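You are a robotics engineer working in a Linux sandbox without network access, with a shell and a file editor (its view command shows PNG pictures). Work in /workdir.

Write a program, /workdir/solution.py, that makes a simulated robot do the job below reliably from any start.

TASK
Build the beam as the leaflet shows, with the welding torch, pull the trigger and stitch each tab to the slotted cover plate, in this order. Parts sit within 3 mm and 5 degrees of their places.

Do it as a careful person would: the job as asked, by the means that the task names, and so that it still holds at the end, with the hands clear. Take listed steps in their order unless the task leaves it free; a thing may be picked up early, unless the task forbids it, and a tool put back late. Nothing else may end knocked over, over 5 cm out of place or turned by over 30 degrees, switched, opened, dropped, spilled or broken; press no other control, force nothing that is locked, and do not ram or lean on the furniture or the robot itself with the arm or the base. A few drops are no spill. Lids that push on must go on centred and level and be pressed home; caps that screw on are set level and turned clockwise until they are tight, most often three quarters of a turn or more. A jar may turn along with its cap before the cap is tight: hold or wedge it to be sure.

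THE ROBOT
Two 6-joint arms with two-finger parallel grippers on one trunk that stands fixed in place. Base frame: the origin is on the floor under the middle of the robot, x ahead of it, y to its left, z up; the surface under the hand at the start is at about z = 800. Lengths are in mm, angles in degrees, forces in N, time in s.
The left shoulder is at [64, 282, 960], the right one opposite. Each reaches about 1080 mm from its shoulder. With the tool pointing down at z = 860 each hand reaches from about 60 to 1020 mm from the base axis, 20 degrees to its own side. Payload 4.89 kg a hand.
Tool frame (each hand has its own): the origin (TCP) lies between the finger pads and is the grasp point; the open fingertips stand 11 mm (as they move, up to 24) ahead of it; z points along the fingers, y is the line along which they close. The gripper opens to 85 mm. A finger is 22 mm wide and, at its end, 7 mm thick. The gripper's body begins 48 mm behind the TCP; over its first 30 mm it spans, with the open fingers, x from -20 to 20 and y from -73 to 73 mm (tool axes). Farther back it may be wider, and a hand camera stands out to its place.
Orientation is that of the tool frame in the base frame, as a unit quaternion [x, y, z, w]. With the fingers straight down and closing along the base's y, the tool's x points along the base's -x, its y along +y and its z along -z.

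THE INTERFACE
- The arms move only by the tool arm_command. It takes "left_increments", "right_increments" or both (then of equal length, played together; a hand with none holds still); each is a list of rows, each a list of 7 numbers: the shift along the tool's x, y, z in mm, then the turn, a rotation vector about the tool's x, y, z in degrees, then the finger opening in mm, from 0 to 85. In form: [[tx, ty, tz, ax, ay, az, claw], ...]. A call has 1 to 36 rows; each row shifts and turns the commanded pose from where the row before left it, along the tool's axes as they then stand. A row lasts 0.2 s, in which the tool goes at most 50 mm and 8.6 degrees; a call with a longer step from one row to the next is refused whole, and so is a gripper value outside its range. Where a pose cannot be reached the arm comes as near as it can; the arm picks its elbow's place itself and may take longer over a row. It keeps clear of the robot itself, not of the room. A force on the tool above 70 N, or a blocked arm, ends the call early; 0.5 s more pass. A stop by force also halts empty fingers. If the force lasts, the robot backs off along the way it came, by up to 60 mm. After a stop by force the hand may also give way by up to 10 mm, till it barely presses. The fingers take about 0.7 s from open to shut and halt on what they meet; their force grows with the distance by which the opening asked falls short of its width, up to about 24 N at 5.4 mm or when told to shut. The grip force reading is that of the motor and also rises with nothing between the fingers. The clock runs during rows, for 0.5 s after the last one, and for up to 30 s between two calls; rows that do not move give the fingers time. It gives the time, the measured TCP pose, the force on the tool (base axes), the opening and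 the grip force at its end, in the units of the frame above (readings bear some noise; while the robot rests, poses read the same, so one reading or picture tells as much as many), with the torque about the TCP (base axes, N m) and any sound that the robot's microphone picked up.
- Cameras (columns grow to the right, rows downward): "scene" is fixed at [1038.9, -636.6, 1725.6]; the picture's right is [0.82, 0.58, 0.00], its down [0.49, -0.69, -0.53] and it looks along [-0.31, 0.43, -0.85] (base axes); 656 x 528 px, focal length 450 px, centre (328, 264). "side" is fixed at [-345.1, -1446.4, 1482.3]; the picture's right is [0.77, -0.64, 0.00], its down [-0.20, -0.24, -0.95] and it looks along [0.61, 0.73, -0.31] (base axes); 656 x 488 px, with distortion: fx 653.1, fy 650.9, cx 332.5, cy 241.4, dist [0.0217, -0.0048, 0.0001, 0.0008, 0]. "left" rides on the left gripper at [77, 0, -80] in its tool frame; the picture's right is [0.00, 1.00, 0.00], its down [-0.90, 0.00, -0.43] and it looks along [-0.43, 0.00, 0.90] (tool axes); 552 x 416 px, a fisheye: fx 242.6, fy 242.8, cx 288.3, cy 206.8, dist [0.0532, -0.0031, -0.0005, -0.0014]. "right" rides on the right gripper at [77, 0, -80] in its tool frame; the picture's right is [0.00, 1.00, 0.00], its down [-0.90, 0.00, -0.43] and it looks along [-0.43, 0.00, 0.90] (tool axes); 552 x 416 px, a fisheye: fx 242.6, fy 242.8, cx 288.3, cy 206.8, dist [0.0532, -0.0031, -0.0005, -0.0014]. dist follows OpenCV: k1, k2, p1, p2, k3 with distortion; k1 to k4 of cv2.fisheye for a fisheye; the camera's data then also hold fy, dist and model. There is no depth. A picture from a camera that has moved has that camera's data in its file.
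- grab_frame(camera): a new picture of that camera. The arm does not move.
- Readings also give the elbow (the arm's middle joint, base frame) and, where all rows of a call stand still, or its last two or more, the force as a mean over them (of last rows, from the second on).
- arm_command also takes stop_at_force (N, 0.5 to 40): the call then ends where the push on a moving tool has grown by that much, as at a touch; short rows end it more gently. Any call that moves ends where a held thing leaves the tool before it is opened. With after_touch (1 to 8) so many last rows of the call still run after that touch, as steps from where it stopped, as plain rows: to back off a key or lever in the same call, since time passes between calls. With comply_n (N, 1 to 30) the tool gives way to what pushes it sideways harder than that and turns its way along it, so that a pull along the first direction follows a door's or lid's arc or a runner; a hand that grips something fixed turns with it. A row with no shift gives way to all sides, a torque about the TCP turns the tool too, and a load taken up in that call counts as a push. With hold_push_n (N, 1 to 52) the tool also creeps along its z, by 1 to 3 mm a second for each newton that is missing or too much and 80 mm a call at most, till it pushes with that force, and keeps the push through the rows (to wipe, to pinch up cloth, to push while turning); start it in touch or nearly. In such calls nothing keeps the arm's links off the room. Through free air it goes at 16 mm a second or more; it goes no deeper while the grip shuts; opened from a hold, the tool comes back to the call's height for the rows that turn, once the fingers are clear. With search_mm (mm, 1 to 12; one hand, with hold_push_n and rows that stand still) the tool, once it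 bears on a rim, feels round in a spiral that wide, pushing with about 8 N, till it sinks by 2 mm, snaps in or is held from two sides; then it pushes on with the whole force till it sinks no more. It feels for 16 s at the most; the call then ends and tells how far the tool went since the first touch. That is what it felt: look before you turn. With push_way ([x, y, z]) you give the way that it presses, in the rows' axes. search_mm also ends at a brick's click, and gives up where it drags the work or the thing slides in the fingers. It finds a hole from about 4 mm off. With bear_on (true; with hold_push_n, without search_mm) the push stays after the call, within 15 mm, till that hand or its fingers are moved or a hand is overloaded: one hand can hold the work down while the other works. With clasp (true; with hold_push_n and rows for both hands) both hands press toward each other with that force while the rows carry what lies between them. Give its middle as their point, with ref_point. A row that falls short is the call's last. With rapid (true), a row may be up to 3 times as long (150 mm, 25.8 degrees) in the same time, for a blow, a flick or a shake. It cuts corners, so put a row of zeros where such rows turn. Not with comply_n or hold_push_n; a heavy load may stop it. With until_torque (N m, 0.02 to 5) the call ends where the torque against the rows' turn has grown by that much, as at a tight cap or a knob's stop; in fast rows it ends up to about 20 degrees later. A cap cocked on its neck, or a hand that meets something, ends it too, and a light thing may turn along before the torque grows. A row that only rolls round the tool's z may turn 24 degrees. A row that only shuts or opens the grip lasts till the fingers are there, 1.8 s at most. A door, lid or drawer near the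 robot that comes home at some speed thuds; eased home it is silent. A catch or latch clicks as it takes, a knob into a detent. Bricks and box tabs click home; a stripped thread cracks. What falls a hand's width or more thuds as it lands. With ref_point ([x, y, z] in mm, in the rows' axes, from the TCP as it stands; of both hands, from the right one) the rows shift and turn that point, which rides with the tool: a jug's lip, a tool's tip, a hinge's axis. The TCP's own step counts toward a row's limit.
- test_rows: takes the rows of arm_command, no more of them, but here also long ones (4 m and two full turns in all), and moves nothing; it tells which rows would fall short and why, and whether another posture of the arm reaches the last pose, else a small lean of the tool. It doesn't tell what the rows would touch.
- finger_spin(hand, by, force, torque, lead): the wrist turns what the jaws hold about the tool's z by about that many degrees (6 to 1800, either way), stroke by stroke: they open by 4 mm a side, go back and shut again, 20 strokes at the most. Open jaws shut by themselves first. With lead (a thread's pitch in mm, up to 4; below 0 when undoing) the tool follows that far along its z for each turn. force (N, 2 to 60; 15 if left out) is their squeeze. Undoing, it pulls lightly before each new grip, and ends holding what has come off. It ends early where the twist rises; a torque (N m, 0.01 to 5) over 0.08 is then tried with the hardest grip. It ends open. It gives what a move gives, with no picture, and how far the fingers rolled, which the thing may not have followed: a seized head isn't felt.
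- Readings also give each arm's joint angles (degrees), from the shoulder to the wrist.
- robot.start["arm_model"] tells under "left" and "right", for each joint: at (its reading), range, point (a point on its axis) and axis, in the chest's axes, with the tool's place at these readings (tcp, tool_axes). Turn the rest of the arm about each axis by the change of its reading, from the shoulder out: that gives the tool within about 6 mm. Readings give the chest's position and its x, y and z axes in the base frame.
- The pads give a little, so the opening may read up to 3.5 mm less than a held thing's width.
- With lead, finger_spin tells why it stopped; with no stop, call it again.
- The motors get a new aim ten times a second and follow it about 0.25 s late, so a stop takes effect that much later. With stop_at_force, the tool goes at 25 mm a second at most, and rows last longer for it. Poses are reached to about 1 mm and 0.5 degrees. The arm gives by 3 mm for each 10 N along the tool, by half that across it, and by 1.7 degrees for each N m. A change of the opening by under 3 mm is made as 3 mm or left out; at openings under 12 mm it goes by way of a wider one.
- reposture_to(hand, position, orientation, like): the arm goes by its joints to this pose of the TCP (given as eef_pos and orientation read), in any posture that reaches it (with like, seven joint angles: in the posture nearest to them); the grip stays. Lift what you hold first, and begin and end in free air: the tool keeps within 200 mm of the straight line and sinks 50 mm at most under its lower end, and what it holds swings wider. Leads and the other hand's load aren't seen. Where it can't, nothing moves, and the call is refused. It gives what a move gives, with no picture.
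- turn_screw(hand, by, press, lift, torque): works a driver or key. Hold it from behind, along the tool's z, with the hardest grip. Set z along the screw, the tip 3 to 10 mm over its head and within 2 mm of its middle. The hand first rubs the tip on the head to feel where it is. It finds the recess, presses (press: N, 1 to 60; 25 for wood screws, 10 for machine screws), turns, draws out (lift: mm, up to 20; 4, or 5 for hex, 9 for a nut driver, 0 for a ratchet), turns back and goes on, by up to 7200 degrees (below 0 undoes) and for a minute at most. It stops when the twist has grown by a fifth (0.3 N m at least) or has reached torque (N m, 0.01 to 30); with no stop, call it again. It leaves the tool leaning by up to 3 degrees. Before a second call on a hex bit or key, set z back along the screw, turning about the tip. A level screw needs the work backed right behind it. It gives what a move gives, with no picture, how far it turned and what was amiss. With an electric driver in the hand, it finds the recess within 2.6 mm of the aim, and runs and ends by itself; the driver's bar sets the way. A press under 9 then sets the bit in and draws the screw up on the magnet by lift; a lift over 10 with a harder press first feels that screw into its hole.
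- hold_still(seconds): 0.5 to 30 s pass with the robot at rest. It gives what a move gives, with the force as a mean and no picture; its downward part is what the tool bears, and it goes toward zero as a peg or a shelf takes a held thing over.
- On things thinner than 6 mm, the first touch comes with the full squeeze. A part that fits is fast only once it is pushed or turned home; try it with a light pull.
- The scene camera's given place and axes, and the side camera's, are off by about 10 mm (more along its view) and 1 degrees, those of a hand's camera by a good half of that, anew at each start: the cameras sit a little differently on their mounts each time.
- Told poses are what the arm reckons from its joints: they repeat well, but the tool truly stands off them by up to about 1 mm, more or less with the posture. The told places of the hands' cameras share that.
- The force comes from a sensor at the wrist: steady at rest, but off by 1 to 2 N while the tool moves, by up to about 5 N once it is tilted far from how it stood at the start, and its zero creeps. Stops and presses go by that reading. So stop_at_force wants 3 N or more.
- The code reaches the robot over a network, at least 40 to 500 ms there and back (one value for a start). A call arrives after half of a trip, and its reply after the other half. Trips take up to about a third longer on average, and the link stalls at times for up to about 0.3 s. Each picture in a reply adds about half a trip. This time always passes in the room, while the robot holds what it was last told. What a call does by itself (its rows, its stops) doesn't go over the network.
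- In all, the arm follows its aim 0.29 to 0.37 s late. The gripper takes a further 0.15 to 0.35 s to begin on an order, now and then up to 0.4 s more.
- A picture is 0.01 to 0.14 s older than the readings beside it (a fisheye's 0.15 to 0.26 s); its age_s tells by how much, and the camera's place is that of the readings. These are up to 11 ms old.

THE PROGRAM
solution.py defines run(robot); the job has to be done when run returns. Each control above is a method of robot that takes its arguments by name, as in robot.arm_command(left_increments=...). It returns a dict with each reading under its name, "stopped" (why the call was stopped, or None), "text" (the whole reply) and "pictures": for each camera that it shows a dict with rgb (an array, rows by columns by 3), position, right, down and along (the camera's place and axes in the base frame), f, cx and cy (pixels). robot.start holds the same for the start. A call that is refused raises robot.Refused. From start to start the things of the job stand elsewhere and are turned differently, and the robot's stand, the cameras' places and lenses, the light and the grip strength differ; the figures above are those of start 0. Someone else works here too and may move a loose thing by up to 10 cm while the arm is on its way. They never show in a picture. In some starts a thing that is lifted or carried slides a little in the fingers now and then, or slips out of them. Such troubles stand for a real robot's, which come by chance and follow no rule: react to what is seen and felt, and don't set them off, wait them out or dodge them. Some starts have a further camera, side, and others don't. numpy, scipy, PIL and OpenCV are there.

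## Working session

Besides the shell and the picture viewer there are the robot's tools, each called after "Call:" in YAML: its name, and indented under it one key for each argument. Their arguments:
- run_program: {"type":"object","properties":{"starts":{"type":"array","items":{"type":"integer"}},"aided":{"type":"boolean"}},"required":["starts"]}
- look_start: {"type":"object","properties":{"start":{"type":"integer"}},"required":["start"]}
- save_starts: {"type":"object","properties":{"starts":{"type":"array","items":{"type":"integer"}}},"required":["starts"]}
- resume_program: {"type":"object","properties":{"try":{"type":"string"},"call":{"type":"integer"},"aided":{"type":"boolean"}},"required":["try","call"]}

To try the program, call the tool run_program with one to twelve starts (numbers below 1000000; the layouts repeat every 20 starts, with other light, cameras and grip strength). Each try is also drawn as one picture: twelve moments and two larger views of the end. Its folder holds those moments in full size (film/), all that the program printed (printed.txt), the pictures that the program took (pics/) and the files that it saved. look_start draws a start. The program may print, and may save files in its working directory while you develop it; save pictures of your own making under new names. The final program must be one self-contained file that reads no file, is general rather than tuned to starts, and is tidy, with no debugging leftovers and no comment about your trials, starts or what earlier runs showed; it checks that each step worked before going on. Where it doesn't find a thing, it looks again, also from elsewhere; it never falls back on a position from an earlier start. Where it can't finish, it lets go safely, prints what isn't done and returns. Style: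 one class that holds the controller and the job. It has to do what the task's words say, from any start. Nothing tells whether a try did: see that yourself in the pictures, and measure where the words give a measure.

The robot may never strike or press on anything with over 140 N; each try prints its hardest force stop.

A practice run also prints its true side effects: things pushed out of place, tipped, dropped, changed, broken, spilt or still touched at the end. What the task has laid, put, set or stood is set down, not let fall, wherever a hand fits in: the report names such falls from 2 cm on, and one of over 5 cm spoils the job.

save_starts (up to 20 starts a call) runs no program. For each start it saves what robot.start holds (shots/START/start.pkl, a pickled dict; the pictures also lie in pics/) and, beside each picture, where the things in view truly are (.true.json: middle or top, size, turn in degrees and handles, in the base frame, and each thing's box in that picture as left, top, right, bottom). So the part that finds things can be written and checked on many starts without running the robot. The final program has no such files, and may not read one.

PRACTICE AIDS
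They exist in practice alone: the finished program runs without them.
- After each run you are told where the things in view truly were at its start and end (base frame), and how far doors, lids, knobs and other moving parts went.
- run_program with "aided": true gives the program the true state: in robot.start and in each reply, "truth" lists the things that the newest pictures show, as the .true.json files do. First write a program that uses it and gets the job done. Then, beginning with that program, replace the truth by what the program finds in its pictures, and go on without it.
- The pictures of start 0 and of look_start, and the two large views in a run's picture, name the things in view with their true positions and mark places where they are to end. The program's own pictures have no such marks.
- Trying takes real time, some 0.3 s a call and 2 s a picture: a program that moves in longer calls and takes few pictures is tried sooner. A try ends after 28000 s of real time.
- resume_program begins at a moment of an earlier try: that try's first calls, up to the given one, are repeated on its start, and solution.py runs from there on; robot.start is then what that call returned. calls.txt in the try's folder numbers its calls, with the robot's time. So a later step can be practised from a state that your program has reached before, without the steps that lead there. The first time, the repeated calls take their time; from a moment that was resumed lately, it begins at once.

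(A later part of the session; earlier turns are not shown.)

View /workdir/pics/a.png

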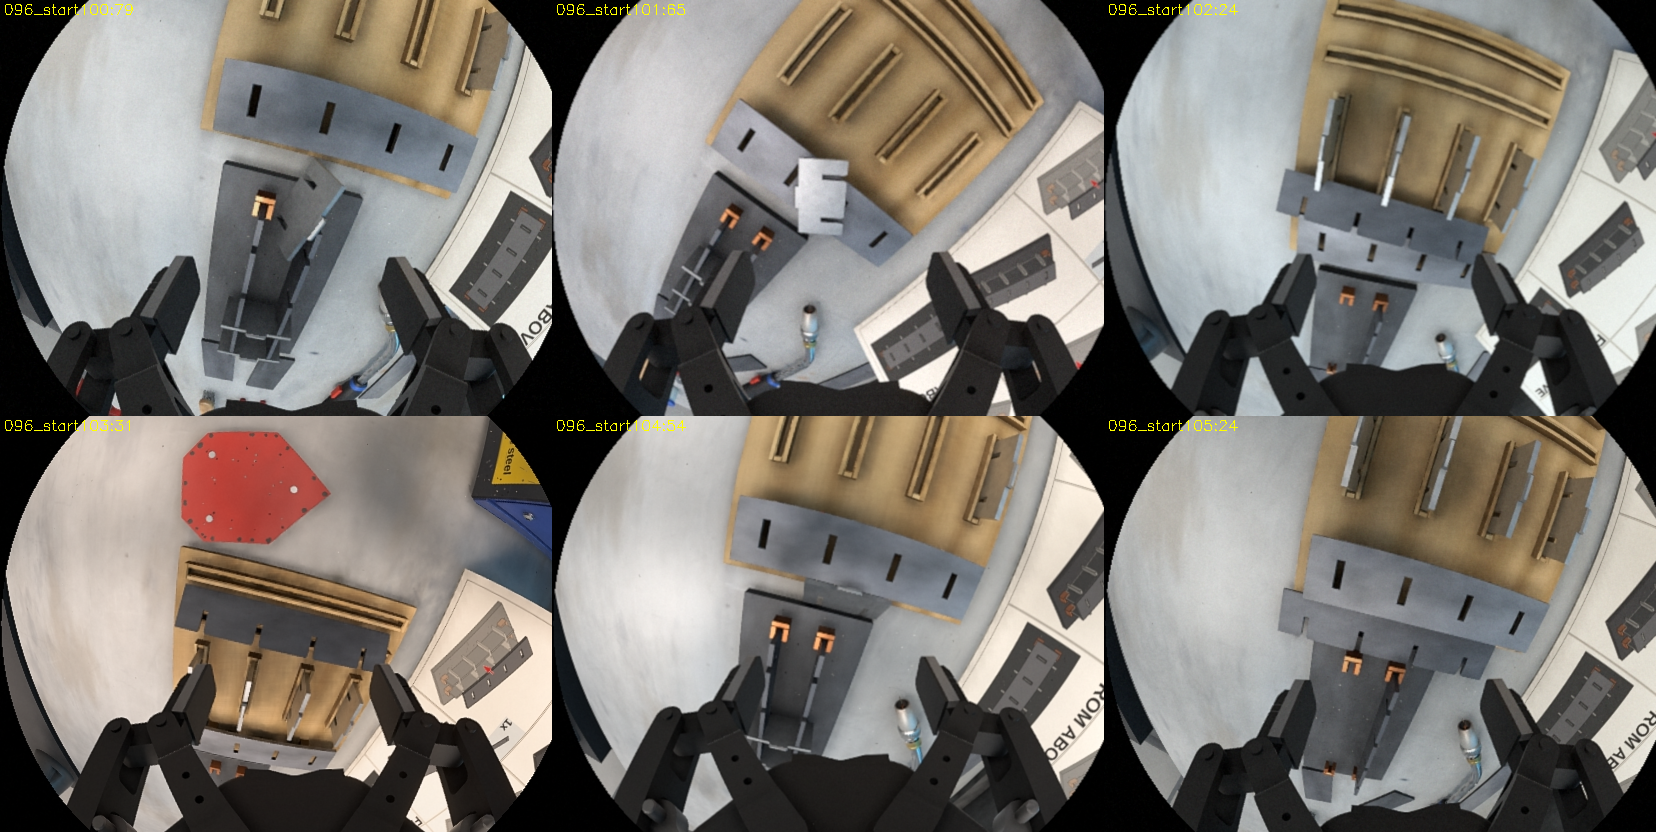

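Call:
run_program:
  starts: [124,125,126,127,128,129,130,131,132,133,134,135]

```text
start 124: the program ran to its end; ended at 652 s after 368 calls; force stops 0; side effects: none; picture: runs/097_start124/film.png
truly, at the start (base frame, mm): long notched rail middle [715.0, 347.0, 829.0], turned 0.0 degrees; long notched rail middle [715.0, 307.0, 829.0], turned 0.0 degrees; short cross rib middle [634.0, 237.0, 831.0], turned -90.0 degrees; short cross rib middle [688.0, 237.0, 831.0], turned -90.0 degrees; short cross rib middle [742.0, 237.0, 831.0], turned -90.0 degrees; short cross rib middle [796.0, 237.0, 831.0], turned -90.0 degrees; slotted cover plate middle [715.0, 141.0, 827.0], turned 0.0 degrees; welding torch middle [845.0, -191.0, 814.0], turned -144.0 degrees; welding magnet middle [655.0, 426.0, 808.0], turned 10.0 degrees; beam parts board middle [715.0, 235.0, 812.0], turned -90.0 degrees; steel test coupon middle [650.0, -235.0, 803.0], turned -86.0 degrees; trigger mode dial middle [830.0, 545.0, 1068.0], turned to 0.0 degrees (shut 0.0, open 70.0); beam jig middle [685.0, -35.0, 813.0], turned -90.0 degrees; magnetic earth clamp middle [645.0, 565.0, 831.0], turned -90.0 degrees; steel test coupon middle [800.0, -244.0, 803.0], turned -88.0 degrees; gas test button middle [833.0, 612.0, 985.0], slid to -0.0 (shut 0.0, open 4.0)
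truly, at the end (base frame, mm): long notched rail middle [666.0, -36.0, 832.0], turned -90.0 degrees; long notched rail middle [706.0, -37.0, 832.0], turned -90.0 degrees; short cross rib middle [685.0, -111.0, 834.0], turned 0.0 degrees; short cross rib middle [686.0, -62.0, 835.0], turned 0.0 degrees; short cross rib middle [686.0, -11.0, 835.0], turned 0.0 degrees; short cross rib middle [686.0, 39.0, 835.0], turned 0.0 degrees; slotted cover plate middle [686.0, -37.0, 855.0], turned -90.0 degrees; welding torch middle [845.0, -190.0, 814.0], turned -144.0 degrees; wire brush middle [645.0, -500.0, 820.0], turned 93.0 degrees; welding magnet middle [655.0, 426.0, 808.0], turned 10.0 degrees; magnetic earth clamp middle [645.0, 565.0, 831.0], turned -90.0 degrees; steel test coupon middle [650.0, -235.0, 803.0], turned -86.0 degrees; pliers middle [731.0, -463.0, 808.0], turned -83.0 degrees; beam parts board middle [715.0, 235.0, 812.0], turned -90.0 degrees
truly, parts that move: trigger mode dial turns from 0 (shut) to 70 (open) degrees: 0 at the start, 0 to 0 on the way, 0 at the end; gas test button slides from 0 (shut) to 4 (open) mm: -0 at the start, -0 to -0 on the way, -0 at the end; torch trigger slides from 0 (shut) to 4 (open) mm: -0 at the start, -0 to 4.1 on the way, -0 at the end
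The beam is built, each tab is stitched and the torch is back in its place.

start 125: the program ran to its end; ended at 655 s after 319 calls; force stops 0; side effects: none; picture: runs/097_start125/film.png
truly, at the start (base frame, mm): long notched rail middle [715.0, 197.0, 829.0], turned 0.0 degrees; long notched rail middle [715.0, 157.0, 829.0], turned 0.0 degrees; short cross rib middle [634.0, 87.0, 831.0], turned -90.0 degrees; short cross rib middle [688.0, 87.0, 831.0], turned -90.0 degrees; short cross rib middle [742.0, 87.0, 831.0], turned -90.0 degrees; short cross rib middle [796.0, 87.0, 831.0], turned -90.0 degrees; slotted cover plate middle [715.0, -9.0, 827.0], turned 0.0 degrees; welding torch middle [845.0, -341.0, 814.0], turned -144.0 degrees; beam jig middle [685.0, -185.0, 813.0], turned -90.0 degrees; steel test coupon middle [650.0, -385.0, 803.0], turned -86.0 degrees; gas nozzle middle [820.0, -167.0, 813.0], turned -144.0 degrees; steel test coupon middle [773.0, -418.0, 803.0], turned -118.0 degrees; welding magnet middle [655.0, 276.0, 808.0], turned 10.0 degrees; trigger mode dial middle [830.0, 395.0, 1068.0], turned to 0.0 degrees (shut 0.0, open 70.0); torch trigger middle [861.0, -418.0, 815.0], slid to -0.0 (shut 0.0, open 4.0); magnetic earth clamp middle [645.0, 415.0, 831.0], turned -90.0 degrees
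truly, at the end (base frame, mm): long notched rail middle [665.0, -185.0, 832.0], turned -90.0 degrees; long notched rail middle [705.0, -185.0, 832.0], turned -90.0 degrees; short cross rib middle [685.0, -260.0, 834.0], turned 0.0 degrees; short cross rib middle [685.0, -210.0, 834.0], turned 0.0 degrees; short cross rib middle [686.0, -160.0, 835.0], turned 0.0 degrees; short cross rib middle [685.0, -110.0, 835.0], turned 0.0 degrees; slotted cover plate middle [686.0, -185.0, 855.0], turned -90.0 degrees; welding torch middle [842.0, -340.0, 814.0], turned -143.0 degrees; magnetic earth clamp middle [645.0, 415.0, 831.0], turned -90.0 degrees; steel test coupon middle [650.0, -385.0, 803.0], turned -86.0 degrees; welding magnet middle [655.0, 276.0, 808.0], turned 10.0 degrees; wire brush middle [645.0, -650.0, 820.0], turned 93.0 degrees; trigger mode dial middle [830.0, 395.0, 1068.0], turned to 0.0 degrees (shut 0.0, open 70.0); beam jig middle [685.0, -185.0, 813.0], turned -90.0 degrees; current dial middle [830.0, 515.0, 1068.0], turned to 100.0 degrees (shut 0.0, open 200.0)
truly, parts that move: trigger mode dial turns from 0 (shut) to 70 (open) degrees: 0 at the start, 0 to 0 on the way, 0 at the end; torch trigger slides from 0 (shut) to 4 (open) mm: -0 at the start, -0 to 4.1 on the way, -0 at the end; current dial turns from 0 (shut) to 200 (open) degrees: 100 at the start, 100 to 100 on the way, 100 at the end; gas test button slides from 0 (shut) to 4 (open) mm: -0 at the start, -0 to -0 on the way, -0 at the end
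The beam is built, each tab is stitched and the torch is back in its place.

start 126: the program ran to its end; ended at 614 s after 330 calls; force stops 0; side effects: none; picture: runs/097_start126/film.png
truly, at the start (base frame, mm): long notched rail middle [615.0, 347.0, 829.0], turned 0.0 degrees; long notched rail middle [615.0, 307.0, 829.0], turned 0.0 degrees; short cross rib middle [534.0, 237.0, 831.0], turned -90.0 degrees; short cross rib middle [588.0, 237.0, 831.0], turned -90.0 degrees; short cross rib middle [642.0, 237.0, 831.0], turned -90.0 degrees; short cross rib middle [696.0, 237.0, 831.0], turned -90.0 degrees; slotted cover plate middle [615.0, 141.0, 827.0], turned 0.0 degrees; welding torch middle [745.0, -191.0, 814.0], turned -144.0 degrees; steel test coupon middle [658.0, -241.0, 803.0], turned -109.0 degrees; steel test coupon middle [550.0, -235.0, 803.0], turned -86.0 degrees; torch trigger middle [761.0, -268.0, 815.0], slid to -0.0 (shut 0.0, open 4.0); welding magnet middle [555.0, 426.0, 808.0], turned 10.0 degrees; trigger mode dial middle [730.0, 545.0, 1068.0], turned to 0.0 degrees (shut 0.0, open 70.0); beam jig middle [585.0, -35.0, 813.0], turned -90.0 degrees; gas nozzle middle [720.0, -17.0, 813.0], turned -144.0 degrees; magnetic earth clamp middle [545.0, 565.0, 831.0], turned -90.0 degrees
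truly, at the end (base frame, mm): long notched rail middle [565.0, -35.0, 832.0], turned -90.0 degrees; long notched rail middle [605.0, -35.0, 832.0], turned -90.0 degrees; short cross rib middle [585.0, -110.0, 834.0], turned 0.0 degrees; short cross rib middle [585.0, -60.0, 835.0], turned 0.0 degrees; short cross rib middle [586.0, -10.0, 835.0], turned 0.0 degrees; short cross rib middle [585.0, 40.0, 835.0], turned 0.0 degrees; slotted cover plate middle [585.0, -35.0, 855.0], turned -90.0 degrees; welding torch middle [744.0, -191.0, 814.0], turned -143.0 degrees; wire brush middle [545.0, -500.0, 820.0], turned 93.0 degrees; welding magnet middle [555.0, 426.0, 808.0], turned 10.0 degrees; magnetic earth clamp middle [545.0, 565.0, 831.0], turned -90.0 degrees; steel test coupon middle [550.0, -235.0, 803.0], turned -86.0 degrees; pliers middle [632.0, -462.0, 808.0], turned -82.0 degrees; trigger mode dial middle [730.0, 545.0, 1068.0], turned to 0.0 degrees (shut 0.0, open 70.0); beam parts board middle [615.0, 235.0, 812.0], turned -90.0 degrees; steel test coupon middle [658.0, -241.0, 803.0], turned -109.0 degrees
truly, parts that move: torch trigger slides from 0 (shut) to 4 (open) mm: -0 at the start, -0 to 4 on the way, -0 at the end; trigger mode dial turns from 0 (shut) to 70 (open) degrees: 0 at the start, 0 to 0 on the way, 0 at the end; gas test button slides from 0 (shut) to 4 (open) mm: -0 at the start, -0 to -0 on the way, -0 at the end
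The beam is built, each tab is stitched and the torch is back in its place.

start 127: the program ran to its end; ended at 682 s after 356 calls; force stops 0; side effects: none; picture: runs/097_start127/film.png
truly, at the start (base frame, mm): long notched rail middle [665.0, 247.0, 829.0], turned 0.0 degrees; long notched rail middle [665.0, 207.0, 829.0], turned 0.0 degrees; short cross rib middle [584.0, 137.0, 831.0], turned -90.0 degrees; short cross rib middle [638.0, 137.0, 831.0], turned -90.0 degrees; short cross rib middle [692.0, 137.0, 831.0], turned -90.0 degrees; short cross rib middle [746.0, 137.0, 831.0], turned -90.0 degrees; slotted cover plate middle [665.0, 41.0, 827.0], turned 0.0 degrees; welding torch middle [795.0, -291.0, 814.0], turned -144.0 degrees; welding magnet middle [605.0, 326.0, 808.0], turned 10.0 degrees; beam parts board middle [665.0, 135.0, 812.0], turned -90.0 degrees; steel test coupon middle [600.0, -335.0, 803.0], turned -86.0 degrees; beam jig middle [635.0, -135.0, 813.0], turned -90.0 degrees; magnetic earth clamp middle [595.0, 465.0, 831.0], turned -90.0 degrees; steel test coupon middle [693.0, -356.0, 803.0], turned -102.0 degrees; gas nozzle middle [770.0, -117.0, 813.0], turned -144.0 degrees; torch trigger middle [811.0, -368.0, 815.0], slid to -0.0 (shut 0.0, open 4.0)
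truly, at the end (base frame, mm): long notched rail middle [616.0, -137.0, 832.0], turned -90.0 degrees; long notched rail middle [656.0, -137.0, 832.0], turned -90.0 degrees; short cross rib middle [635.0, -212.0, 834.0], turned 0.0 degrees; short cross rib middle [636.0, -162.0, 834.0], turned -1.0 degrees; short cross rib middle [636.0, -113.0, 834.0], turned 0.0 degrees; short cross rib middle [636.0, -62.0, 834.0], turned 0.0 degrees; slotted cover plate middle [635.0, -137.0, 854.0], turned -90.0 degrees; welding torch middle [792.0, -291.0, 814.0], turned -143.0 degrees; magnetic earth clamp middle [595.0, 465.0, 831.0], turned -90.0 degrees; welding magnet middle [605.0, 326.0, 808.0], turned 10.0 degrees; steel test coupon middle [600.0, -335.0, 803.0], turned -86.0 degrees; wire brush middle [595.0, -600.0, 820.0], turned 93.0 degrees; trigger mode dial middle [780.0, 445.0, 1068.0], turned to 0.0 degrees (shut 0.0, open 70.0); steel test coupon middle [693.0, -356.0, 803.0], turned -102.0 degrees; pliers middle [678.0, -563.0, 808.0], turned -91.0 degrees; current dial middle [780.0, 565.0, 1068.0], turned to 100.0 degrees (shut 0.0, open 200.0)
truly, parts that move: torch trigger slides from 0 (shut) to 4 (open) mm: -0 at the start, -0 to 4 on the way, -0 at the end; trigger mode dial turns from 0 (shut) to 70 (open) degrees: 0 at the start, 0 to 0 on the way, 0 at the end; gas test button slides from 0 (shut) to 4 (open) mm: -0 at the start, -0 to -0 on the way, -0 at the end; current dial turns from 0 (shut) to 200 (open) degrees: 100 at the start, 100 to 100 on the way, 100 at the end
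The beam is built, each tab is stitched and the torch is back in its place.

start 128: the program ran to its end; ended at 632 s after 338 calls; force stops 0; side effects: none; picture: runs/097_start128/film.png
truly, at the start (base frame, mm): long notched rail middle [615.0, 247.0, 829.0], turned 0.0 degrees; long notched rail middle [615.0, 207.0, 829.0], turned 0.0 degrees; short cross rib middle [534.0, 137.0, 831.0], turned -90.0 degrees; short cross rib middle [588.0, 137.0, 831.0], turned -90.0 degrees; short cross rib middle [642.0, 137.0, 831.0], turned -90.0 degrees; short cross rib middle [696.0, 137.0, 831.0], turned -90.0 degrees; slotted cover plate middle [615.0, 41.0, 827.0], turned 0.0 degrees; welding torch middle [745.0, -291.0, 814.0], turned -144.0 degrees; gas test button middle [733.0, 512.0, 985.0], slid to -0.0 (shut 0.0, open 4.0); welding magnet middle [555.0, 326.0, 808.0], turned 10.0 degrees; current dial middle [730.0, 565.0, 1068.0], turned to 100.0 degrees (shut 0.0, open 200.0); beam jig middle [585.0, -135.0, 813.0], turned -90.0 degrees; beam parts board middle [615.0, 135.0, 812.0], turned -90.0 degrees; magnetic earth clamp middle [545.0, 465.0, 831.0], turned -90.0 degrees; welder power switch middle [730.0, 580.0, 985.0], turned to 90.0 degrees (shut 0.0, open 90.0); gas nozzle middle [720.0, -117.0, 813.0], turned -144.0 degrees
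truly, at the end (base frame, mm): long notched rail middle [565.0, -137.0, 832.0], turned -90.0 degrees; long notched rail middle [605.0, -137.0, 832.0], turned -90.0 degrees; short cross rib middle [585.0, -212.0, 834.0], turned 0.0 degrees; short cross rib middle [585.0, -161.0, 835.0], turned 0.0 degrees; short cross rib middle [585.0, -112.0, 835.0], turned 0.0 degrees; short cross rib middle [585.0, -62.0, 835.0], turned 0.0 degrees; slotted cover plate middle [585.0, -136.0, 855.0], turned -90.0 degrees; welding torch middle [742.0, -291.0, 814.0], turned -143.0 degrees; magnetic earth clamp middle [545.0, 465.0, 831.0], turned -90.0 degrees; welding magnet middle [555.0, 326.0, 808.0], turned 10.0 degrees; steel test coupon middle [550.0, -335.0, 803.0], turned -86.0 degrees; wire brush middle [545.0, -600.0, 820.0], turned 93.0 degrees; steel test coupon middle [645.0, -361.0, 803.0], turned -85.0 degrees; pliers middle [632.0, -562.0, 808.0], turned -82.0 degrees; beam jig middle [585.0, -136.0, 813.0], turned -90.0 degrees; beam parts board middle [615.0, 135.0, 812.0], turned -90.0 degrees
truly, parts that move: gas test button slides from 0 (shut) to 4 (open) mm: -0 at the start, -0 to -0 on the way, -0 at the end; current dial turns from 0 (shut) to 200 (open) degrees: 100 at the start, 100 to 100 on the way, 100 at the end; welder power switch turns from 0 (shut) to 90 (open) degrees: 90 at the start, 90 to 90 on the way, 90 at the end; torch trigger slides from 0 (shut) to 4 (open) mm: -0 at the start, -0 to 4 on the way, -0 at the end; trigger mode dial turns from 0 (shut) to 70 (open) degrees: 0 at the start, 0 to 0 on the way, 0 at the end
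The beam is built, each tab is stitched and the torch is back in its place.

start 129: the program ran to its end; ended at 653 s after 345 calls; force stops 0; side effects: none; picture: runs/097_start129/film.png
truly, at the start (base frame, mm): long notched rail middle [665.0, 297.0, 829.0], turned 0.0 degrees; long notched rail middle [665.0, 257.0, 829.0], turned 0.0 degrees; short cross rib middle [584.0, 187.0, 831.0], turned -90.0 degrees; short cross rib middle [638.0, 187.0, 831.0], turned -90.0 degrees; short cross rib middle [692.0, 187.0, 831.0], turned -90.0 degrees; short cross rib middle [746.0, 187.0, 831.0], turned -90.0 degrees; slotted cover plate middle [665.0, 91.0, 827.0], turned 0.0 degrees; welding torch middle [795.0, -241.0, 814.0], turned -144.0 degrees; trigger mode dial middle [780.0, 495.0, 1068.0], turned to 0.0 degrees (shut 0.0, open 70.0); current dial middle [780.0, 615.0, 1068.0], turned to 100.0 degrees (shut 0.0, open 200.0); welder power switch middle [780.0, 630.0, 985.0], turned to 90.0 degrees (shut 0.0, open 90.0); welding magnet middle [605.0, 376.0, 808.0], turned 10.0 degrees; magnetic earth clamp middle [595.0, 515.0, 831.0], turned -90.0 degrees; beam jig middle [635.0, -85.0, 813.0], turned -90.0 degrees; steel test coupon middle [600.0, -285.0, 803.0], turned -86.0 degrees; earth plug middle [758.0, 620.0, 875.0], turned -90.0 degrees
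truly, at the end (base frame, mm): long notched rail middle [615.0, -85.0, 832.0], turned -90.0 degrees; long notched rail middle [655.0, -85.0, 832.0], turned -90.0 degrees; short cross rib middle [635.0, -160.0, 834.0], turned 0.0 degrees; short cross rib middle [635.0, -110.0, 834.0], turned 0.0 degrees; short cross rib middle [635.0, -61.0, 834.0], turned 0.0 degrees; short cross rib middle [635.0, -10.0, 834.0], turned 0.0 degrees; slotted cover plate middle [634.0, -85.0, 854.0], turned -90.0 degrees; welding torch middle [793.0, -241.0, 814.0], turned -143.0 degrees; welding magnet middle [605.0, 376.0, 808.0], turned 10.0 degrees; magnetic earth clamp middle [595.0, 515.0, 831.0], turned -90.0 degrees; wire brush middle [595.0, -550.0, 820.0], turned 93.0 degrees; steel test coupon middle [600.0, -285.0, 803.0], turned -86.0 degrees; pliers middle [682.0, -512.0, 808.0], turned -82.0 degrees; trigger mode dial middle [780.0, 495.0, 1068.0], turned to 0.0 degrees (shut 0.0, open 70.0); steel test coupon middle [720.0, -313.0, 803.0], turned -110.0 degrees; beam parts board middle [665.0, 185.0, 812.0], turned -90.0 degrees
truly, parts that move: trigger mode dial turns from 0 (shut) to 70 (open) degrees: 0 at the start, 0 to 0 on the way, 0 at the end; current dial turns from 0 (shut) to 200 (open) degrees: 100 at the start, 100 to 100 on the way, 100 at the end; welder power switch turns from 0 (shut) to 90 (open) degrees: 90 at the start, 90 to 90 on the way, 90 at the end; torch trigger slides from 0 (shut) to 4 (open) mm: -0 at the start, -0 to 4.1 on the way, -0 at the end
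The beam is built, each tab is stitched and the torch is back in its place.

start 130: the program ran to its end; ended at 646 s after 332 calls; force stops 0; side effects: none; picture: runs/097_start130/film.png
truly, at the start (base frame, mm): long notched rail middle [615.0, 297.0, 829.0], turned 0.0 degrees; long notched rail middle [615.0, 257.0, 829.0], turned 0.0 degrees; short cross rib middle [534.0, 187.0, 831.0], turned -90.0 degrees; short cross rib middle [588.0, 187.0, 831.0], turned -90.0 degrees; short cross rib middle [642.0, 187.0, 831.0], turned -90.0 degrees; short cross rib middle [696.0, 187.0, 831.0], turned -90.0 degrees; slotted cover plate middle [615.0, 91.0, 827.0], turned 0.0 degrees; welding torch middle [745.0, -241.0, 814.0], turned -144.0 degrees; gas test button middle [733.0, 562.0, 985.0], slid to -0.0 (shut 0.0, open 4.0); current dial middle [730.0, 615.0, 1068.0], turned to 100.0 degrees (shut 0.0, open 200.0); welder power switch middle [730.0, 630.0, 985.0], turned to 90.0 degrees (shut 0.0, open 90.0); welding magnet middle [555.0, 376.0, 808.0], turned 10.0 degrees; beam jig middle [585.0, -85.0, 813.0], turned -90.0 degrees; steel test coupon middle [550.0, -285.0, 803.0], turned -86.0 degrees; magnetic earth clamp middle [545.0, 515.0, 831.0], turned -90.0 degrees; earth plug middle [708.0, 620.0, 875.0], turned -90.0 degrees
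truly, at the end (base frame, mm): long notched rail middle [565.0, -85.0, 832.0], turned -90.0 degrees; long notched rail middle [605.0, -85.0, 832.0], turned -90.0 degrees; short cross rib middle [585.0, -160.0, 834.0], turned 0.0 degrees; short cross rib middle [585.0, -110.0, 834.0], turned 0.0 degrees; short cross rib middle [585.0, -60.0, 834.0], turned 0.0 degrees; short cross rib middle [586.0, -10.0, 834.0], turned 0.0 degrees; slotted cover plate middle [585.0, -85.0, 854.0], turned -90.0 degrees; welding torch middle [743.0, -242.0, 814.0], turned -143.0 degrees; welding magnet middle [555.0, 376.0, 808.0], turned 10.0 degrees; wire brush middle [545.0, -550.0, 820.0], turned 93.0 degrees; magnetic earth clamp middle [545.0, 515.0, 831.0], turned -90.0 degrees; steel test coupon middle [550.0, -285.0, 803.0], turned -86.0 degrees; pliers middle [632.0, -512.0, 808.0], turned -82.0 degrees; beam parts board middle [615.0, 185.0, 812.0], turned -90.0 degrees; steel test coupon middle [704.0, -303.0, 803.0], turned -96.0 degrees; torch trigger middle [760.0, -318.0, 815.0], slid to -0.0 (shut 0.0, open 4.0)
truly, parts that move: gas test button slides from 0 (shut) to 4 (open) mm: -0 at the start, -0 to -0 on the way, -0 at the end; current dial turns from 0 (shut) to 200 (open) degrees: 100 at the start, 100 to 100 on the way, 100 at the end; welder power switch turns from 0 (shut) to 90 (open) degrees: 90 at the start, 90 to 90 on the way, 90 at the end; torch trigger slides from 0 (shut) to 4 (open) mm: -0 at the start, -0 to 4.1 on the way, -0 at the end; trigger mode dial turns from 0 (shut) to 70 (open) degrees: 0 at the start, 0 to 0 on the way, 0 at the end
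The beam is built, each tab is stitched and the torch is back in its place.

start 131: the program ran to its end; ended at 695 s after 309 calls; force stops 0; side effects: none; picture: runs/097_start131/film.png
truly, at the start (base frame, mm): long notched rail middle [665.0, 297.0, 829.0], turned 0.0 degrees; long notched rail middle [665.0, 257.0, 829.0], turned 0.0 degrees; short cross rib middle [584.0, 187.0, 831.0], turned -90.0 degrees; short cross rib middle [638.0, 187.0, 831.0], turned -90.0 degrees; short cross rib middle [692.0, 187.0, 831.0], turned -90.0 degrees; short cross rib middle [746.0, 187.0, 831.0], turned -90.0 degrees; slotted cover plate middle [665.0, 91.0, 827.0], turned 0.0 degrees; welding torch middle [795.0, -241.0, 814.0], turned -144.0 degrees; beam jig middle [635.0, -85.0, 813.0], turned -90.0 degrees; steel test coupon middle [600.0, -285.0, 803.0], turned -86.0 degrees; welding magnet middle [605.0, 376.0, 808.0], turned 10.0 degrees; gas nozzle middle [770.0, -67.0, 813.0], turned -144.0 degrees; steel test coupon middle [747.0, -308.0, 803.0], turned -112.0 degrees; beam parts board middle [665.0, 185.0, 812.0], turned -90.0 degrees; gas test button middle [783.0, 562.0, 985.0], slid to -0.0 (shut 0.0, open 4.0); magnetic earth clamp middle [595.0, 515.0, 831.0], turned -90.0 degrees
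truly, at the end (base frame, mm): long notched rail middle [615.0, -85.0, 832.0], turned -90.0 degrees; long notched rail middle [655.0, -85.0, 832.0], turned -90.0 degrees; short cross rib middle [635.0, -160.0, 834.0], turned 0.0 degrees; short cross rib middle [635.0, -110.0, 835.0], turned 0.0 degrees; short cross rib middle [636.0, -60.0, 835.0], turned 0.0 degrees; short cross rib middle [635.0, -10.0, 835.0], turned 0.0 degrees; slotted cover plate middle [635.0, -85.0, 855.0], turned -90.0 degrees; welding torch middle [793.0, -241.0, 814.0], turned -144.0 degrees; welding magnet middle [605.0, 376.0, 808.0], turned 10.0 degrees; wire brush middle [595.0, -550.0, 820.0], turned 93.0 degrees; magnetic earth clamp middle [595.0, 515.0, 831.0], turned -90.0 degrees; steel test coupon middle [600.0, -285.0, 803.0], turned -86.0 degrees; pliers middle [682.0, -512.0, 808.0], turned -82.0 degrees; beam parts board middle [665.0, 185.0, 812.0], turned -90.0 degrees; current dial middle [780.0, 615.0, 1068.0], turned to 100.0 degrees (shut 0.0, open 200.0); steel test coupon middle [747.0, -308.0, 803.0], turned -112.0 degrees
truly, parts that move: gas test button slides from 0 (shut) to 4 (open) mm: -0 at the start, -0 to -0 on the way, -0 at the end; torch trigger slides from 0 (shut) to 4 (open) mm: -0 at the start, -0 to 4 on the way, -0 at the end; current dial turns from 0 (shut) to 200 (open) degrees: 100 at the start, 100 to 100 on the way, 100 at the end; trigger mode dial turns from 0 (shut) to 70 (open) degrees: 0 at the start, 0 to 0 on the way, 0 at the end
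The beam is built, each tab is stitched and the torch is back in its place.

start 132: the program ran to its end; ended at 616 s after 314 calls; force stops 0; side effects: none; picture: runs/097_start132/film.png
truly, at the start (base frame, mm): long notched rail middle [715.0, 397.0, 829.0], turned 0.0 degrees; long notched rail middle [715.0, 357.0, 829.0], turned 0.0 degrees; short cross rib middle [634.0, 287.0, 831.0], turned -90.0 degrees; short cross rib middle [688.0, 287.0, 831.0], turned -90.0 degrees; short cross rib middle [742.0, 287.0, 831.0], turned -90.0 degrees; short cross rib middle [796.0, 287.0, 831.0], turned -90.0 degrees; slotted cover plate middle [715.0, 191.0, 827.0], turned 0.0 degrees; welding torch middle [845.0, -141.0, 814.0], turned -144.0 degrees; trigger mode dial middle [830.0, 595.0, 1068.0], turned to 0.0 degrees (shut 0.0, open 70.0); steel test coupon middle [650.0, -185.0, 803.0], turned -86.0 degrees; welding magnet middle [655.0, 476.0, 808.0], turned 10.0 degrees; magnetic earth clamp middle [645.0, 615.0, 831.0], turned -90.0 degrees; gas test button middle [833.0, 662.0, 985.0], slid to -0.0 (shut 0.0, open 4.0); beam jig middle [685.0, 15.0, 813.0], turned -90.0 degrees; current dial middle [830.0, 715.0, 1068.0], turned to 100.0 degrees (shut 0.0, open 200.0); steel test coupon middle [810.0, -208.0, 803.0], turned -114.0 degrees
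truly, at the end (base frame, mm): long notched rail middle [665.0, 14.0, 832.0], turned -90.0 degrees; long notched rail middle [705.0, 14.0, 832.0], turned -90.0 degrees; short cross rib middle [685.0, -60.0, 834.0], turned 0.0 degrees; short cross rib middle [685.0, -11.0, 834.0], turned 0.0 degrees; short cross rib middle [684.0, 39.0, 834.0], turned 0.0 degrees; short cross rib middle [685.0, 89.0, 834.0], turned 0.0 degrees; slotted cover plate middle [685.0, 14.0, 854.0], turned -90.0 degrees; welding torch middle [843.0, -141.0, 814.0], turned -144.0 degrees; wire brush middle [645.0, -450.0, 820.0], turned 93.0 degrees; welding magnet middle [655.0, 476.0, 808.0], turned 10.0 degrees; magnetic earth clamp middle [645.0, 615.0, 831.0], turned -90.0 degrees; pliers middle [732.0, -412.0, 808.0], turned -82.0 degrees; steel test coupon middle [650.0, -185.0, 803.0], turned -86.0 degrees; beam parts board middle [715.0, 285.0, 812.0], turned -90.0 degrees; spare gas nozzle middle [645.0, -650.0, 819.0], turned -90.0 degrees
truly, parts that move: trigger mode dial turns from 0 (shut) to 70 (open) degrees: 0 at the start, 0 to 0 on the way, 0 at the end; gas test button slides from 0 (shut) to 4 (open) mm: -0 at the start, -0 to -0 on the way, -0 at the end; current dial turns from 0 (shut) to 200 (open) degrees: 100 at the start, 100 to 100 on the way, 100 at the end; torch trigger slides from 0 (shut) to 4 (open) mm: -0 at the start, -0 to 4 on the way, -0 at the end
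The beam is built, each tab is stitched and the torch is back in its place.

start 133: the program ran to its end; ended at 615 s after 319 calls; force stops 0; side effects: none; picture: runs/097_start133/film.png
truly, at the start (base frame, mm): long notched rail middle [612.0, 294.0, 829.0], turned -1.0 degrees; long notched rail middle [611.0, 254.0, 829.0], turned -1.0 degrees; short cross rib middle [529.0, 186.0, 831.0], turned -91.0 degrees; short cross rib middle [583.0, 185.0, 831.0], turned -91.0 degrees; short cross rib middle [637.0, 184.0, 831.0], turned -91.0 degrees; short cross rib middle [691.0, 182.0, 831.0], turned -91.0 degrees; slotted cover plate middle [608.0, 88.0, 827.0], turned -1.0 degrees; welding torch middle [745.0, -241.0, 814.0], turned -144.0 degrees; gas test button middle [733.0, 562.0, 985.0], slid to -0.0 (shut 0.0, open 4.0); current dial middle [730.0, 615.0, 1068.0], turned to 100.0 degrees (shut 0.0, open 200.0); welding magnet middle [555.0, 376.0, 808.0], turned 10.0 degrees; welder power switch middle [730.0, 630.0, 985.0], turned to 90.0 degrees (shut 0.0, open 90.0); magnetic earth clamp middle [545.0, 515.0, 831.0], turned -90.0 degrees; steel test coupon middle [550.0, -285.0, 803.0], turned -86.0 degrees; beam jig middle [585.0, -85.0, 813.0], turned -90.0 degrees; beam parts board middle [610.0, 182.0, 812.0], turned -91.0 degrees
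truly, at the end (base frame, mm): long notched rail middle [565.0, -85.0, 832.0], turned -90.0 degrees; long notched rail middle [605.0, -85.0, 832.0], turned -90.0 degrees; short cross rib middle [585.0, -160.0, 835.0], turned 0.0 degrees; short cross rib middle [585.0, -110.0, 835.0], turned 1.0 degrees; short cross rib middle [585.0, -60.0, 834.0], turned 0.0 degrees; short cross rib middle [585.0, -10.0, 834.0], turned 0.0 degrees; slotted cover plate middle [585.0, -85.0, 855.0], turned -90.0 degrees; welding torch middle [742.0, -241.0, 814.0], turned -143.0 degrees; welding magnet middle [555.0, 376.0, 808.0], turned 10.0 degrees; magnetic earth clamp middle [545.0, 515.0, 831.0], turned -90.0 degrees; wire brush middle [545.0, -550.0, 820.0], turned 93.0 degrees; steel test coupon middle [550.0, -285.0, 803.0], turned -86.0 degrees; pliers middle [632.0, -512.0, 808.0], turned -82.0 degrees; steel test coupon middle [653.0, -313.0, 803.0], turned -88.0 degrees; beam parts board middle [610.0, 182.0, 812.0], turned -91.0 degrees; torch trigger middle [759.0, -317.0, 815.0], slid to -0.0 (shut 0.0, open 4.0)
truly, parts that move: gas test button slides from 0 (shut) to 4 (open) mm: -0 at the start, -0 to -0 on the way, -0 at the end; current dial turns from 0 (shut) to 200 (open) degrees: 100 at the start, 100 to 100 on the way, 100 at the end; welder power switch turns from 0 (shut) to 90 (open) degrees: 90 at the start, 90 to 90 on the way, 90 at the end; torch trigger slides from 0 (shut) to 4 (open) mm: -0 at the start, -0 to 4.1 on the way, -0 at the end; trigger mode dial turns from 0 (shut) to 70 (open) degrees: 0 at the start, 0 to 0 on the way, 0 at the end
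The beam is built, each tab is stitched and the torch is back in its place.

start 134: the program ran to its end; ended at 625 s after 324 calls; force stops 0; side effects: none; picture: runs/097_start134/film.png
truly, at the start (base frame, mm): long notched rail middle [665.0, 247.0, 829.0], turned 0.0 degrees; long notched rail middle [665.0, 207.0, 829.0], turned 0.0 degrees; short cross rib middle [584.0, 137.0, 831.0], turned -90.0 degrees; short cross rib middle [638.0, 137.0, 831.0], turned -90.0 degrees; short cross rib middle [692.0, 137.0, 831.0], turned -90.0 degrees; short cross rib middle [746.0, 137.0, 831.0], turned -90.0 degrees; slotted cover plate middle [665.0, 41.0, 827.0], turned 0.0 degrees; welding torch middle [795.0, -291.0, 814.0], turned -144.0 degrees; steel test coupon middle [600.0, -335.0, 803.0], turned -86.0 degrees; steel test coupon middle [686.0, -356.0, 803.0], turned -82.0 degrees; welding magnet middle [605.0, 326.0, 808.0], turned 10.0 degrees; beam parts board middle [665.0, 135.0, 812.0], turned -90.0 degrees; beam jig middle [635.0, -135.0, 813.0], turned -90.0 degrees; gas test button middle [783.0, 512.0, 985.0], slid to -0.0 (shut 0.0, open 4.0); magnetic earth clamp middle [595.0, 465.0, 831.0], turned -90.0 degrees; torch trigger middle [811.0, -368.0, 815.0], slid to -0.0 (shut 0.0, open 4.0)
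truly, at the end (base frame, mm): long notched rail middle [615.0, -136.0, 832.0], turned -90.0 degrees; long notched rail middle [655.0, -136.0, 832.0], turned -90.0 degrees; short cross rib middle [636.0, -210.0, 834.0], turned 1.0 degrees; short cross rib middle [635.0, -161.0, 834.0], turned 0.0 degrees; short cross rib middle [635.0, -111.0, 834.0], turned 0.0 degrees; short cross rib middle [635.0, -61.0, 834.0], turned 0.0 degrees; slotted cover plate middle [635.0, -136.0, 854.0], turned -90.0 degrees; welding torch middle [793.0, -291.0, 814.0], turned -143.0 degrees; magnetic earth clamp middle [595.0, 465.0, 831.0], turned -90.0 degrees; welding magnet middle [605.0, 326.0, 808.0], turned 10.0 degrees; steel test coupon middle [600.0, -335.0, 803.0], turned -86.0 degrees; wire brush middle [595.0, -600.0, 820.0], turned 93.0 degrees; trigger mode dial middle [780.0, 445.0, 1068.0], turned to 0.0 degrees (shut 0.0, open 70.0); steel test coupon middle [686.0, -356.0, 803.0], turned -82.0 degrees; pliers middle [673.0, -564.0, 808.0], turned -91.0 degrees; current dial middle [780.0, 565.0, 1068.0], turned to 100.0 degrees (shut 0.0, open 200.0)
truly, parts that move: gas test button slides from 0 (shut) to 4 (open) mm: -0 at the start, -0 to -0 on the way, -0 at the end; torch trigger slides from 0 (shut) to 4 (open) mm: -0 at the start, -0 to 4 on the way, -0 at the end; current dial turns from 0 (shut) to 200 (open) degrees: 100 at the start, 100 to 100 on the way, 100 at the end; trigger mode dial turns from 0 (shut) to 70 (open) degrees: 0 at the start, 0 to 0 on the way, 0 at the end
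The beam is built, each tab is stitched and the torch is back in its place.

start 135: the program ran to its end; ended at 663 s after 320 calls; force stops 0; side effects: none; picture: runs/097_start135/film.png
truly, at the start (base frame, mm): long notched rail middle [765.0, 247.0, 829.0], turned 0.0 degrees; long notched rail middle [765.0, 207.0, 829.0], turned 0.0 degrees; short cross rib middle [684.0, 137.0, 831.0], turned -90.0 degrees; short cross rib middle [738.0, 137.0, 831.0], turned -90.0 degrees; short cross rib middle [792.0, 137.0, 831.0], turned -90.0 degrees; short cross rib middle [846.0, 137.0, 831.0], turned -90.0 degrees; slotted cover plate middle [765.0, 41.0, 827.0], turned 0.0 degrees; welding torch middle [895.0, -291.0, 814.0], turned -144.0 degrees; welding magnet middle [705.0, 326.0, 808.0], turned 10.0 degrees; trigger mode dial middle [880.0, 445.0, 1068.0], turned to 0.0 degrees (shut 0.0, open 70.0); steel test coupon middle [700.0, -335.0, 803.0], turned -86.0 degrees; magnetic earth clamp middle [695.0, 465.0, 831.0], turned -90.0 degrees; beam parts board middle [765.0, 135.0, 812.0], turned -90.0 degrees; beam jig middle [735.0, -135.0, 813.0], turned -90.0 degrees; gas test button middle [883.0, 512.0, 985.0], slid to -0.0 (shut 0.0, open 4.0); current dial middle [880.0, 565.0, 1068.0], turned to 100.0 degrees (shut 0.0, open 200.0)
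truly, at the end (base frame, mm): long notched rail middle [715.0, -135.0, 832.0], turned -90.0 degrees; long notched rail middle [755.0, -135.0, 832.0], turned -90.0 degrees; short cross rib middle [736.0, -211.0, 834.0], turned 0.0 degrees; short cross rib middle [735.0, -160.0, 834.0], turned 0.0 degrees; short cross rib middle [735.0, -110.0, 834.0], turned 0.0 degrees; short cross rib middle [736.0, -60.0, 834.0], turned 0.0 degrees; slotted cover plate middle [735.0, -136.0, 854.0], turned -90.0 degrees; welding torch middle [891.0, -290.0, 814.0], turned -143.0 degrees; magnetic earth clamp middle [695.0, 465.0, 831.0], turned -90.0 degrees; welding magnet middle [705.0, 326.0, 808.0], turned 10.0 degrees; steel test coupon middle [700.0, -335.0, 803.0], turned -86.0 degrees; wire brush middle [695.0, -600.0, 820.0], turned 93.0 degrees
truly, parts that move: trigger mode dial turns from 0 (shut) to 70 (open) degrees: 0 at the start, 0 to 0 on the way, 0 at the end; gas test button slides from 0 (shut) to 4 (open) mm: -0 at the start, -0 to -0 on the way, -0 at the end; current dial turns from 0 (shut) to 200 (open) degrees: 100 at the start, 100 to 100 on the way, 100 at the end; torch trigger slides from 0 (shut) to 4 (open) mm: -0 at the start, -0 to 4 on the way, -0 at the end; welder power switch turns from 0 (shut) to 90 (open) degrees: 90 at the start, 90 to 90 on the way, 90 at the end
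The beam is built, each tab is stitched and the torch is back in its place.
```

```bash
cd /workdir && python dev/fin.py 097; for d in runs/097_start*; do echo $d $(ls $d/pics/*.png | wc -l); done; cat dev/fin.py | head -30; grep -n "pose(rz=180)\|askew\|flip" src_bak_071/p4_build.py | head -20
```

```text
097_start124 4 The beam is built, each tab is stitched and the torch is back in its place.
097_start125 4 The beam is built, each tab is stitched and the torch is back in its place.
097_start126 4 The beam is built, each tab is stitched and the torch is back in its place.
097_start127 4 The beam is built, each tab is stitched and the torch is back in its place.
097_start128 4 The beam is built, each tab is stitched and the torch is back in its place.
097_start129 5 The beam is built, each tab is stitched and the torch is back in its place.
097_start130 4 The beam is built, each tab is stitched and the torch is back in its place.
097_start131 4 The beam is built, each tab is stitched and the torch is back in its place.
097_start132 4 The beam is built, each tab is stitched and the torch is back in its place.
097_start133 4 The beam is built, each tab is stitched and the torch is back in its place.
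097_start134 4 The beam is built, each tab is stitched and the torch is back in its place.
097_start135 4 The beam is built, each tab is stitched and the torch is back in its place.
runs/097_start124 79
runs/097_start125 79
runs/097_start126 79
runs/097_start127 79
runs/097_start128 79
runs/097_start129 89
runs/097_start130 79
runs/097_start131 79
runs/097_start132 79
runs/097_start133 79
runs/097_start134 79
runs/097_start135 79
# bead sheet for runs of the final file: python fin.py RUN [starts]
import sys,glob,os,json,cv2,numpy as np
rows=[]
for d in sorted(glob.glob(f'/workdir/runs/{sys.argv[1]}*'), key=lambda p:int(p.split('start')[-1])):
    if len(sys.argv)>2 and d.split('start')[-1] not in sys.argv[2:]: continue
    fs=[f for f in sorted(glob.glob(d+'/pics/*.png'),key=lambda f:int(os.path.basename(f).split('_')[0])) if not os.path.basename(f).startswith('000')]
    calls=[l.split() for l in open(d+'/calls.txt') if l.strip()]
    grabs=[i for i,c in enumerate(calls) if c[-1]=='grab_frame']
    assert len(grabs)==len(fs),(len(grabs),len(fs))
    holds=[i for i,c in enumerate(calls) if c[-1]=='hold_still' and float(c[1])-float(calls[i-1][1])>3]
    tiles=[]
    for h in holds[:6]:
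        k=next(n for n,g in enumerate(grabs) if g>h)
        a=cv2.imread(fs[k])[20:170,270:488]
        tiles.append(cv2.resize(a,(232,160),interpolation=cv2.INTER_CUBIC))
    while len(tiles)<5: tiles.append(np.zeros((160,232,3),np.uint8))
    e=cv2.imread(fs[-1])[100:260,370:530]
    row=np.hstack(tiles[:5]+[cv2.resize(e,(160,160))])
    cv2.putText(row,os.path.basename(d)+f' passes {len(holds)}',(5,150),0,.5,(0,255,255),1)
    rows.append(row); print(os.path.basename(d),len(holds),open(d+'/printed.txt').read().strip()[-200:])
cv2.imwrite('/workdir/pics/a.png',np.vstack(rows))
75:        T = T if T[2, 1] > 0 else T @ pose(rz=180)
86:        askew = goal @ pose(rz=wrist + turn - wanted)
87:        held = self.pick('left', askew @ inv(goal) @ T, askew, width)
91:        lifted = self.reachable('left', placed(askew, [*askew[:2, 3], 980]))
124:        goals = [self.jig @ part.place @ pose(rz=flip) @ inv(held) for flip in (0, 180)]
```

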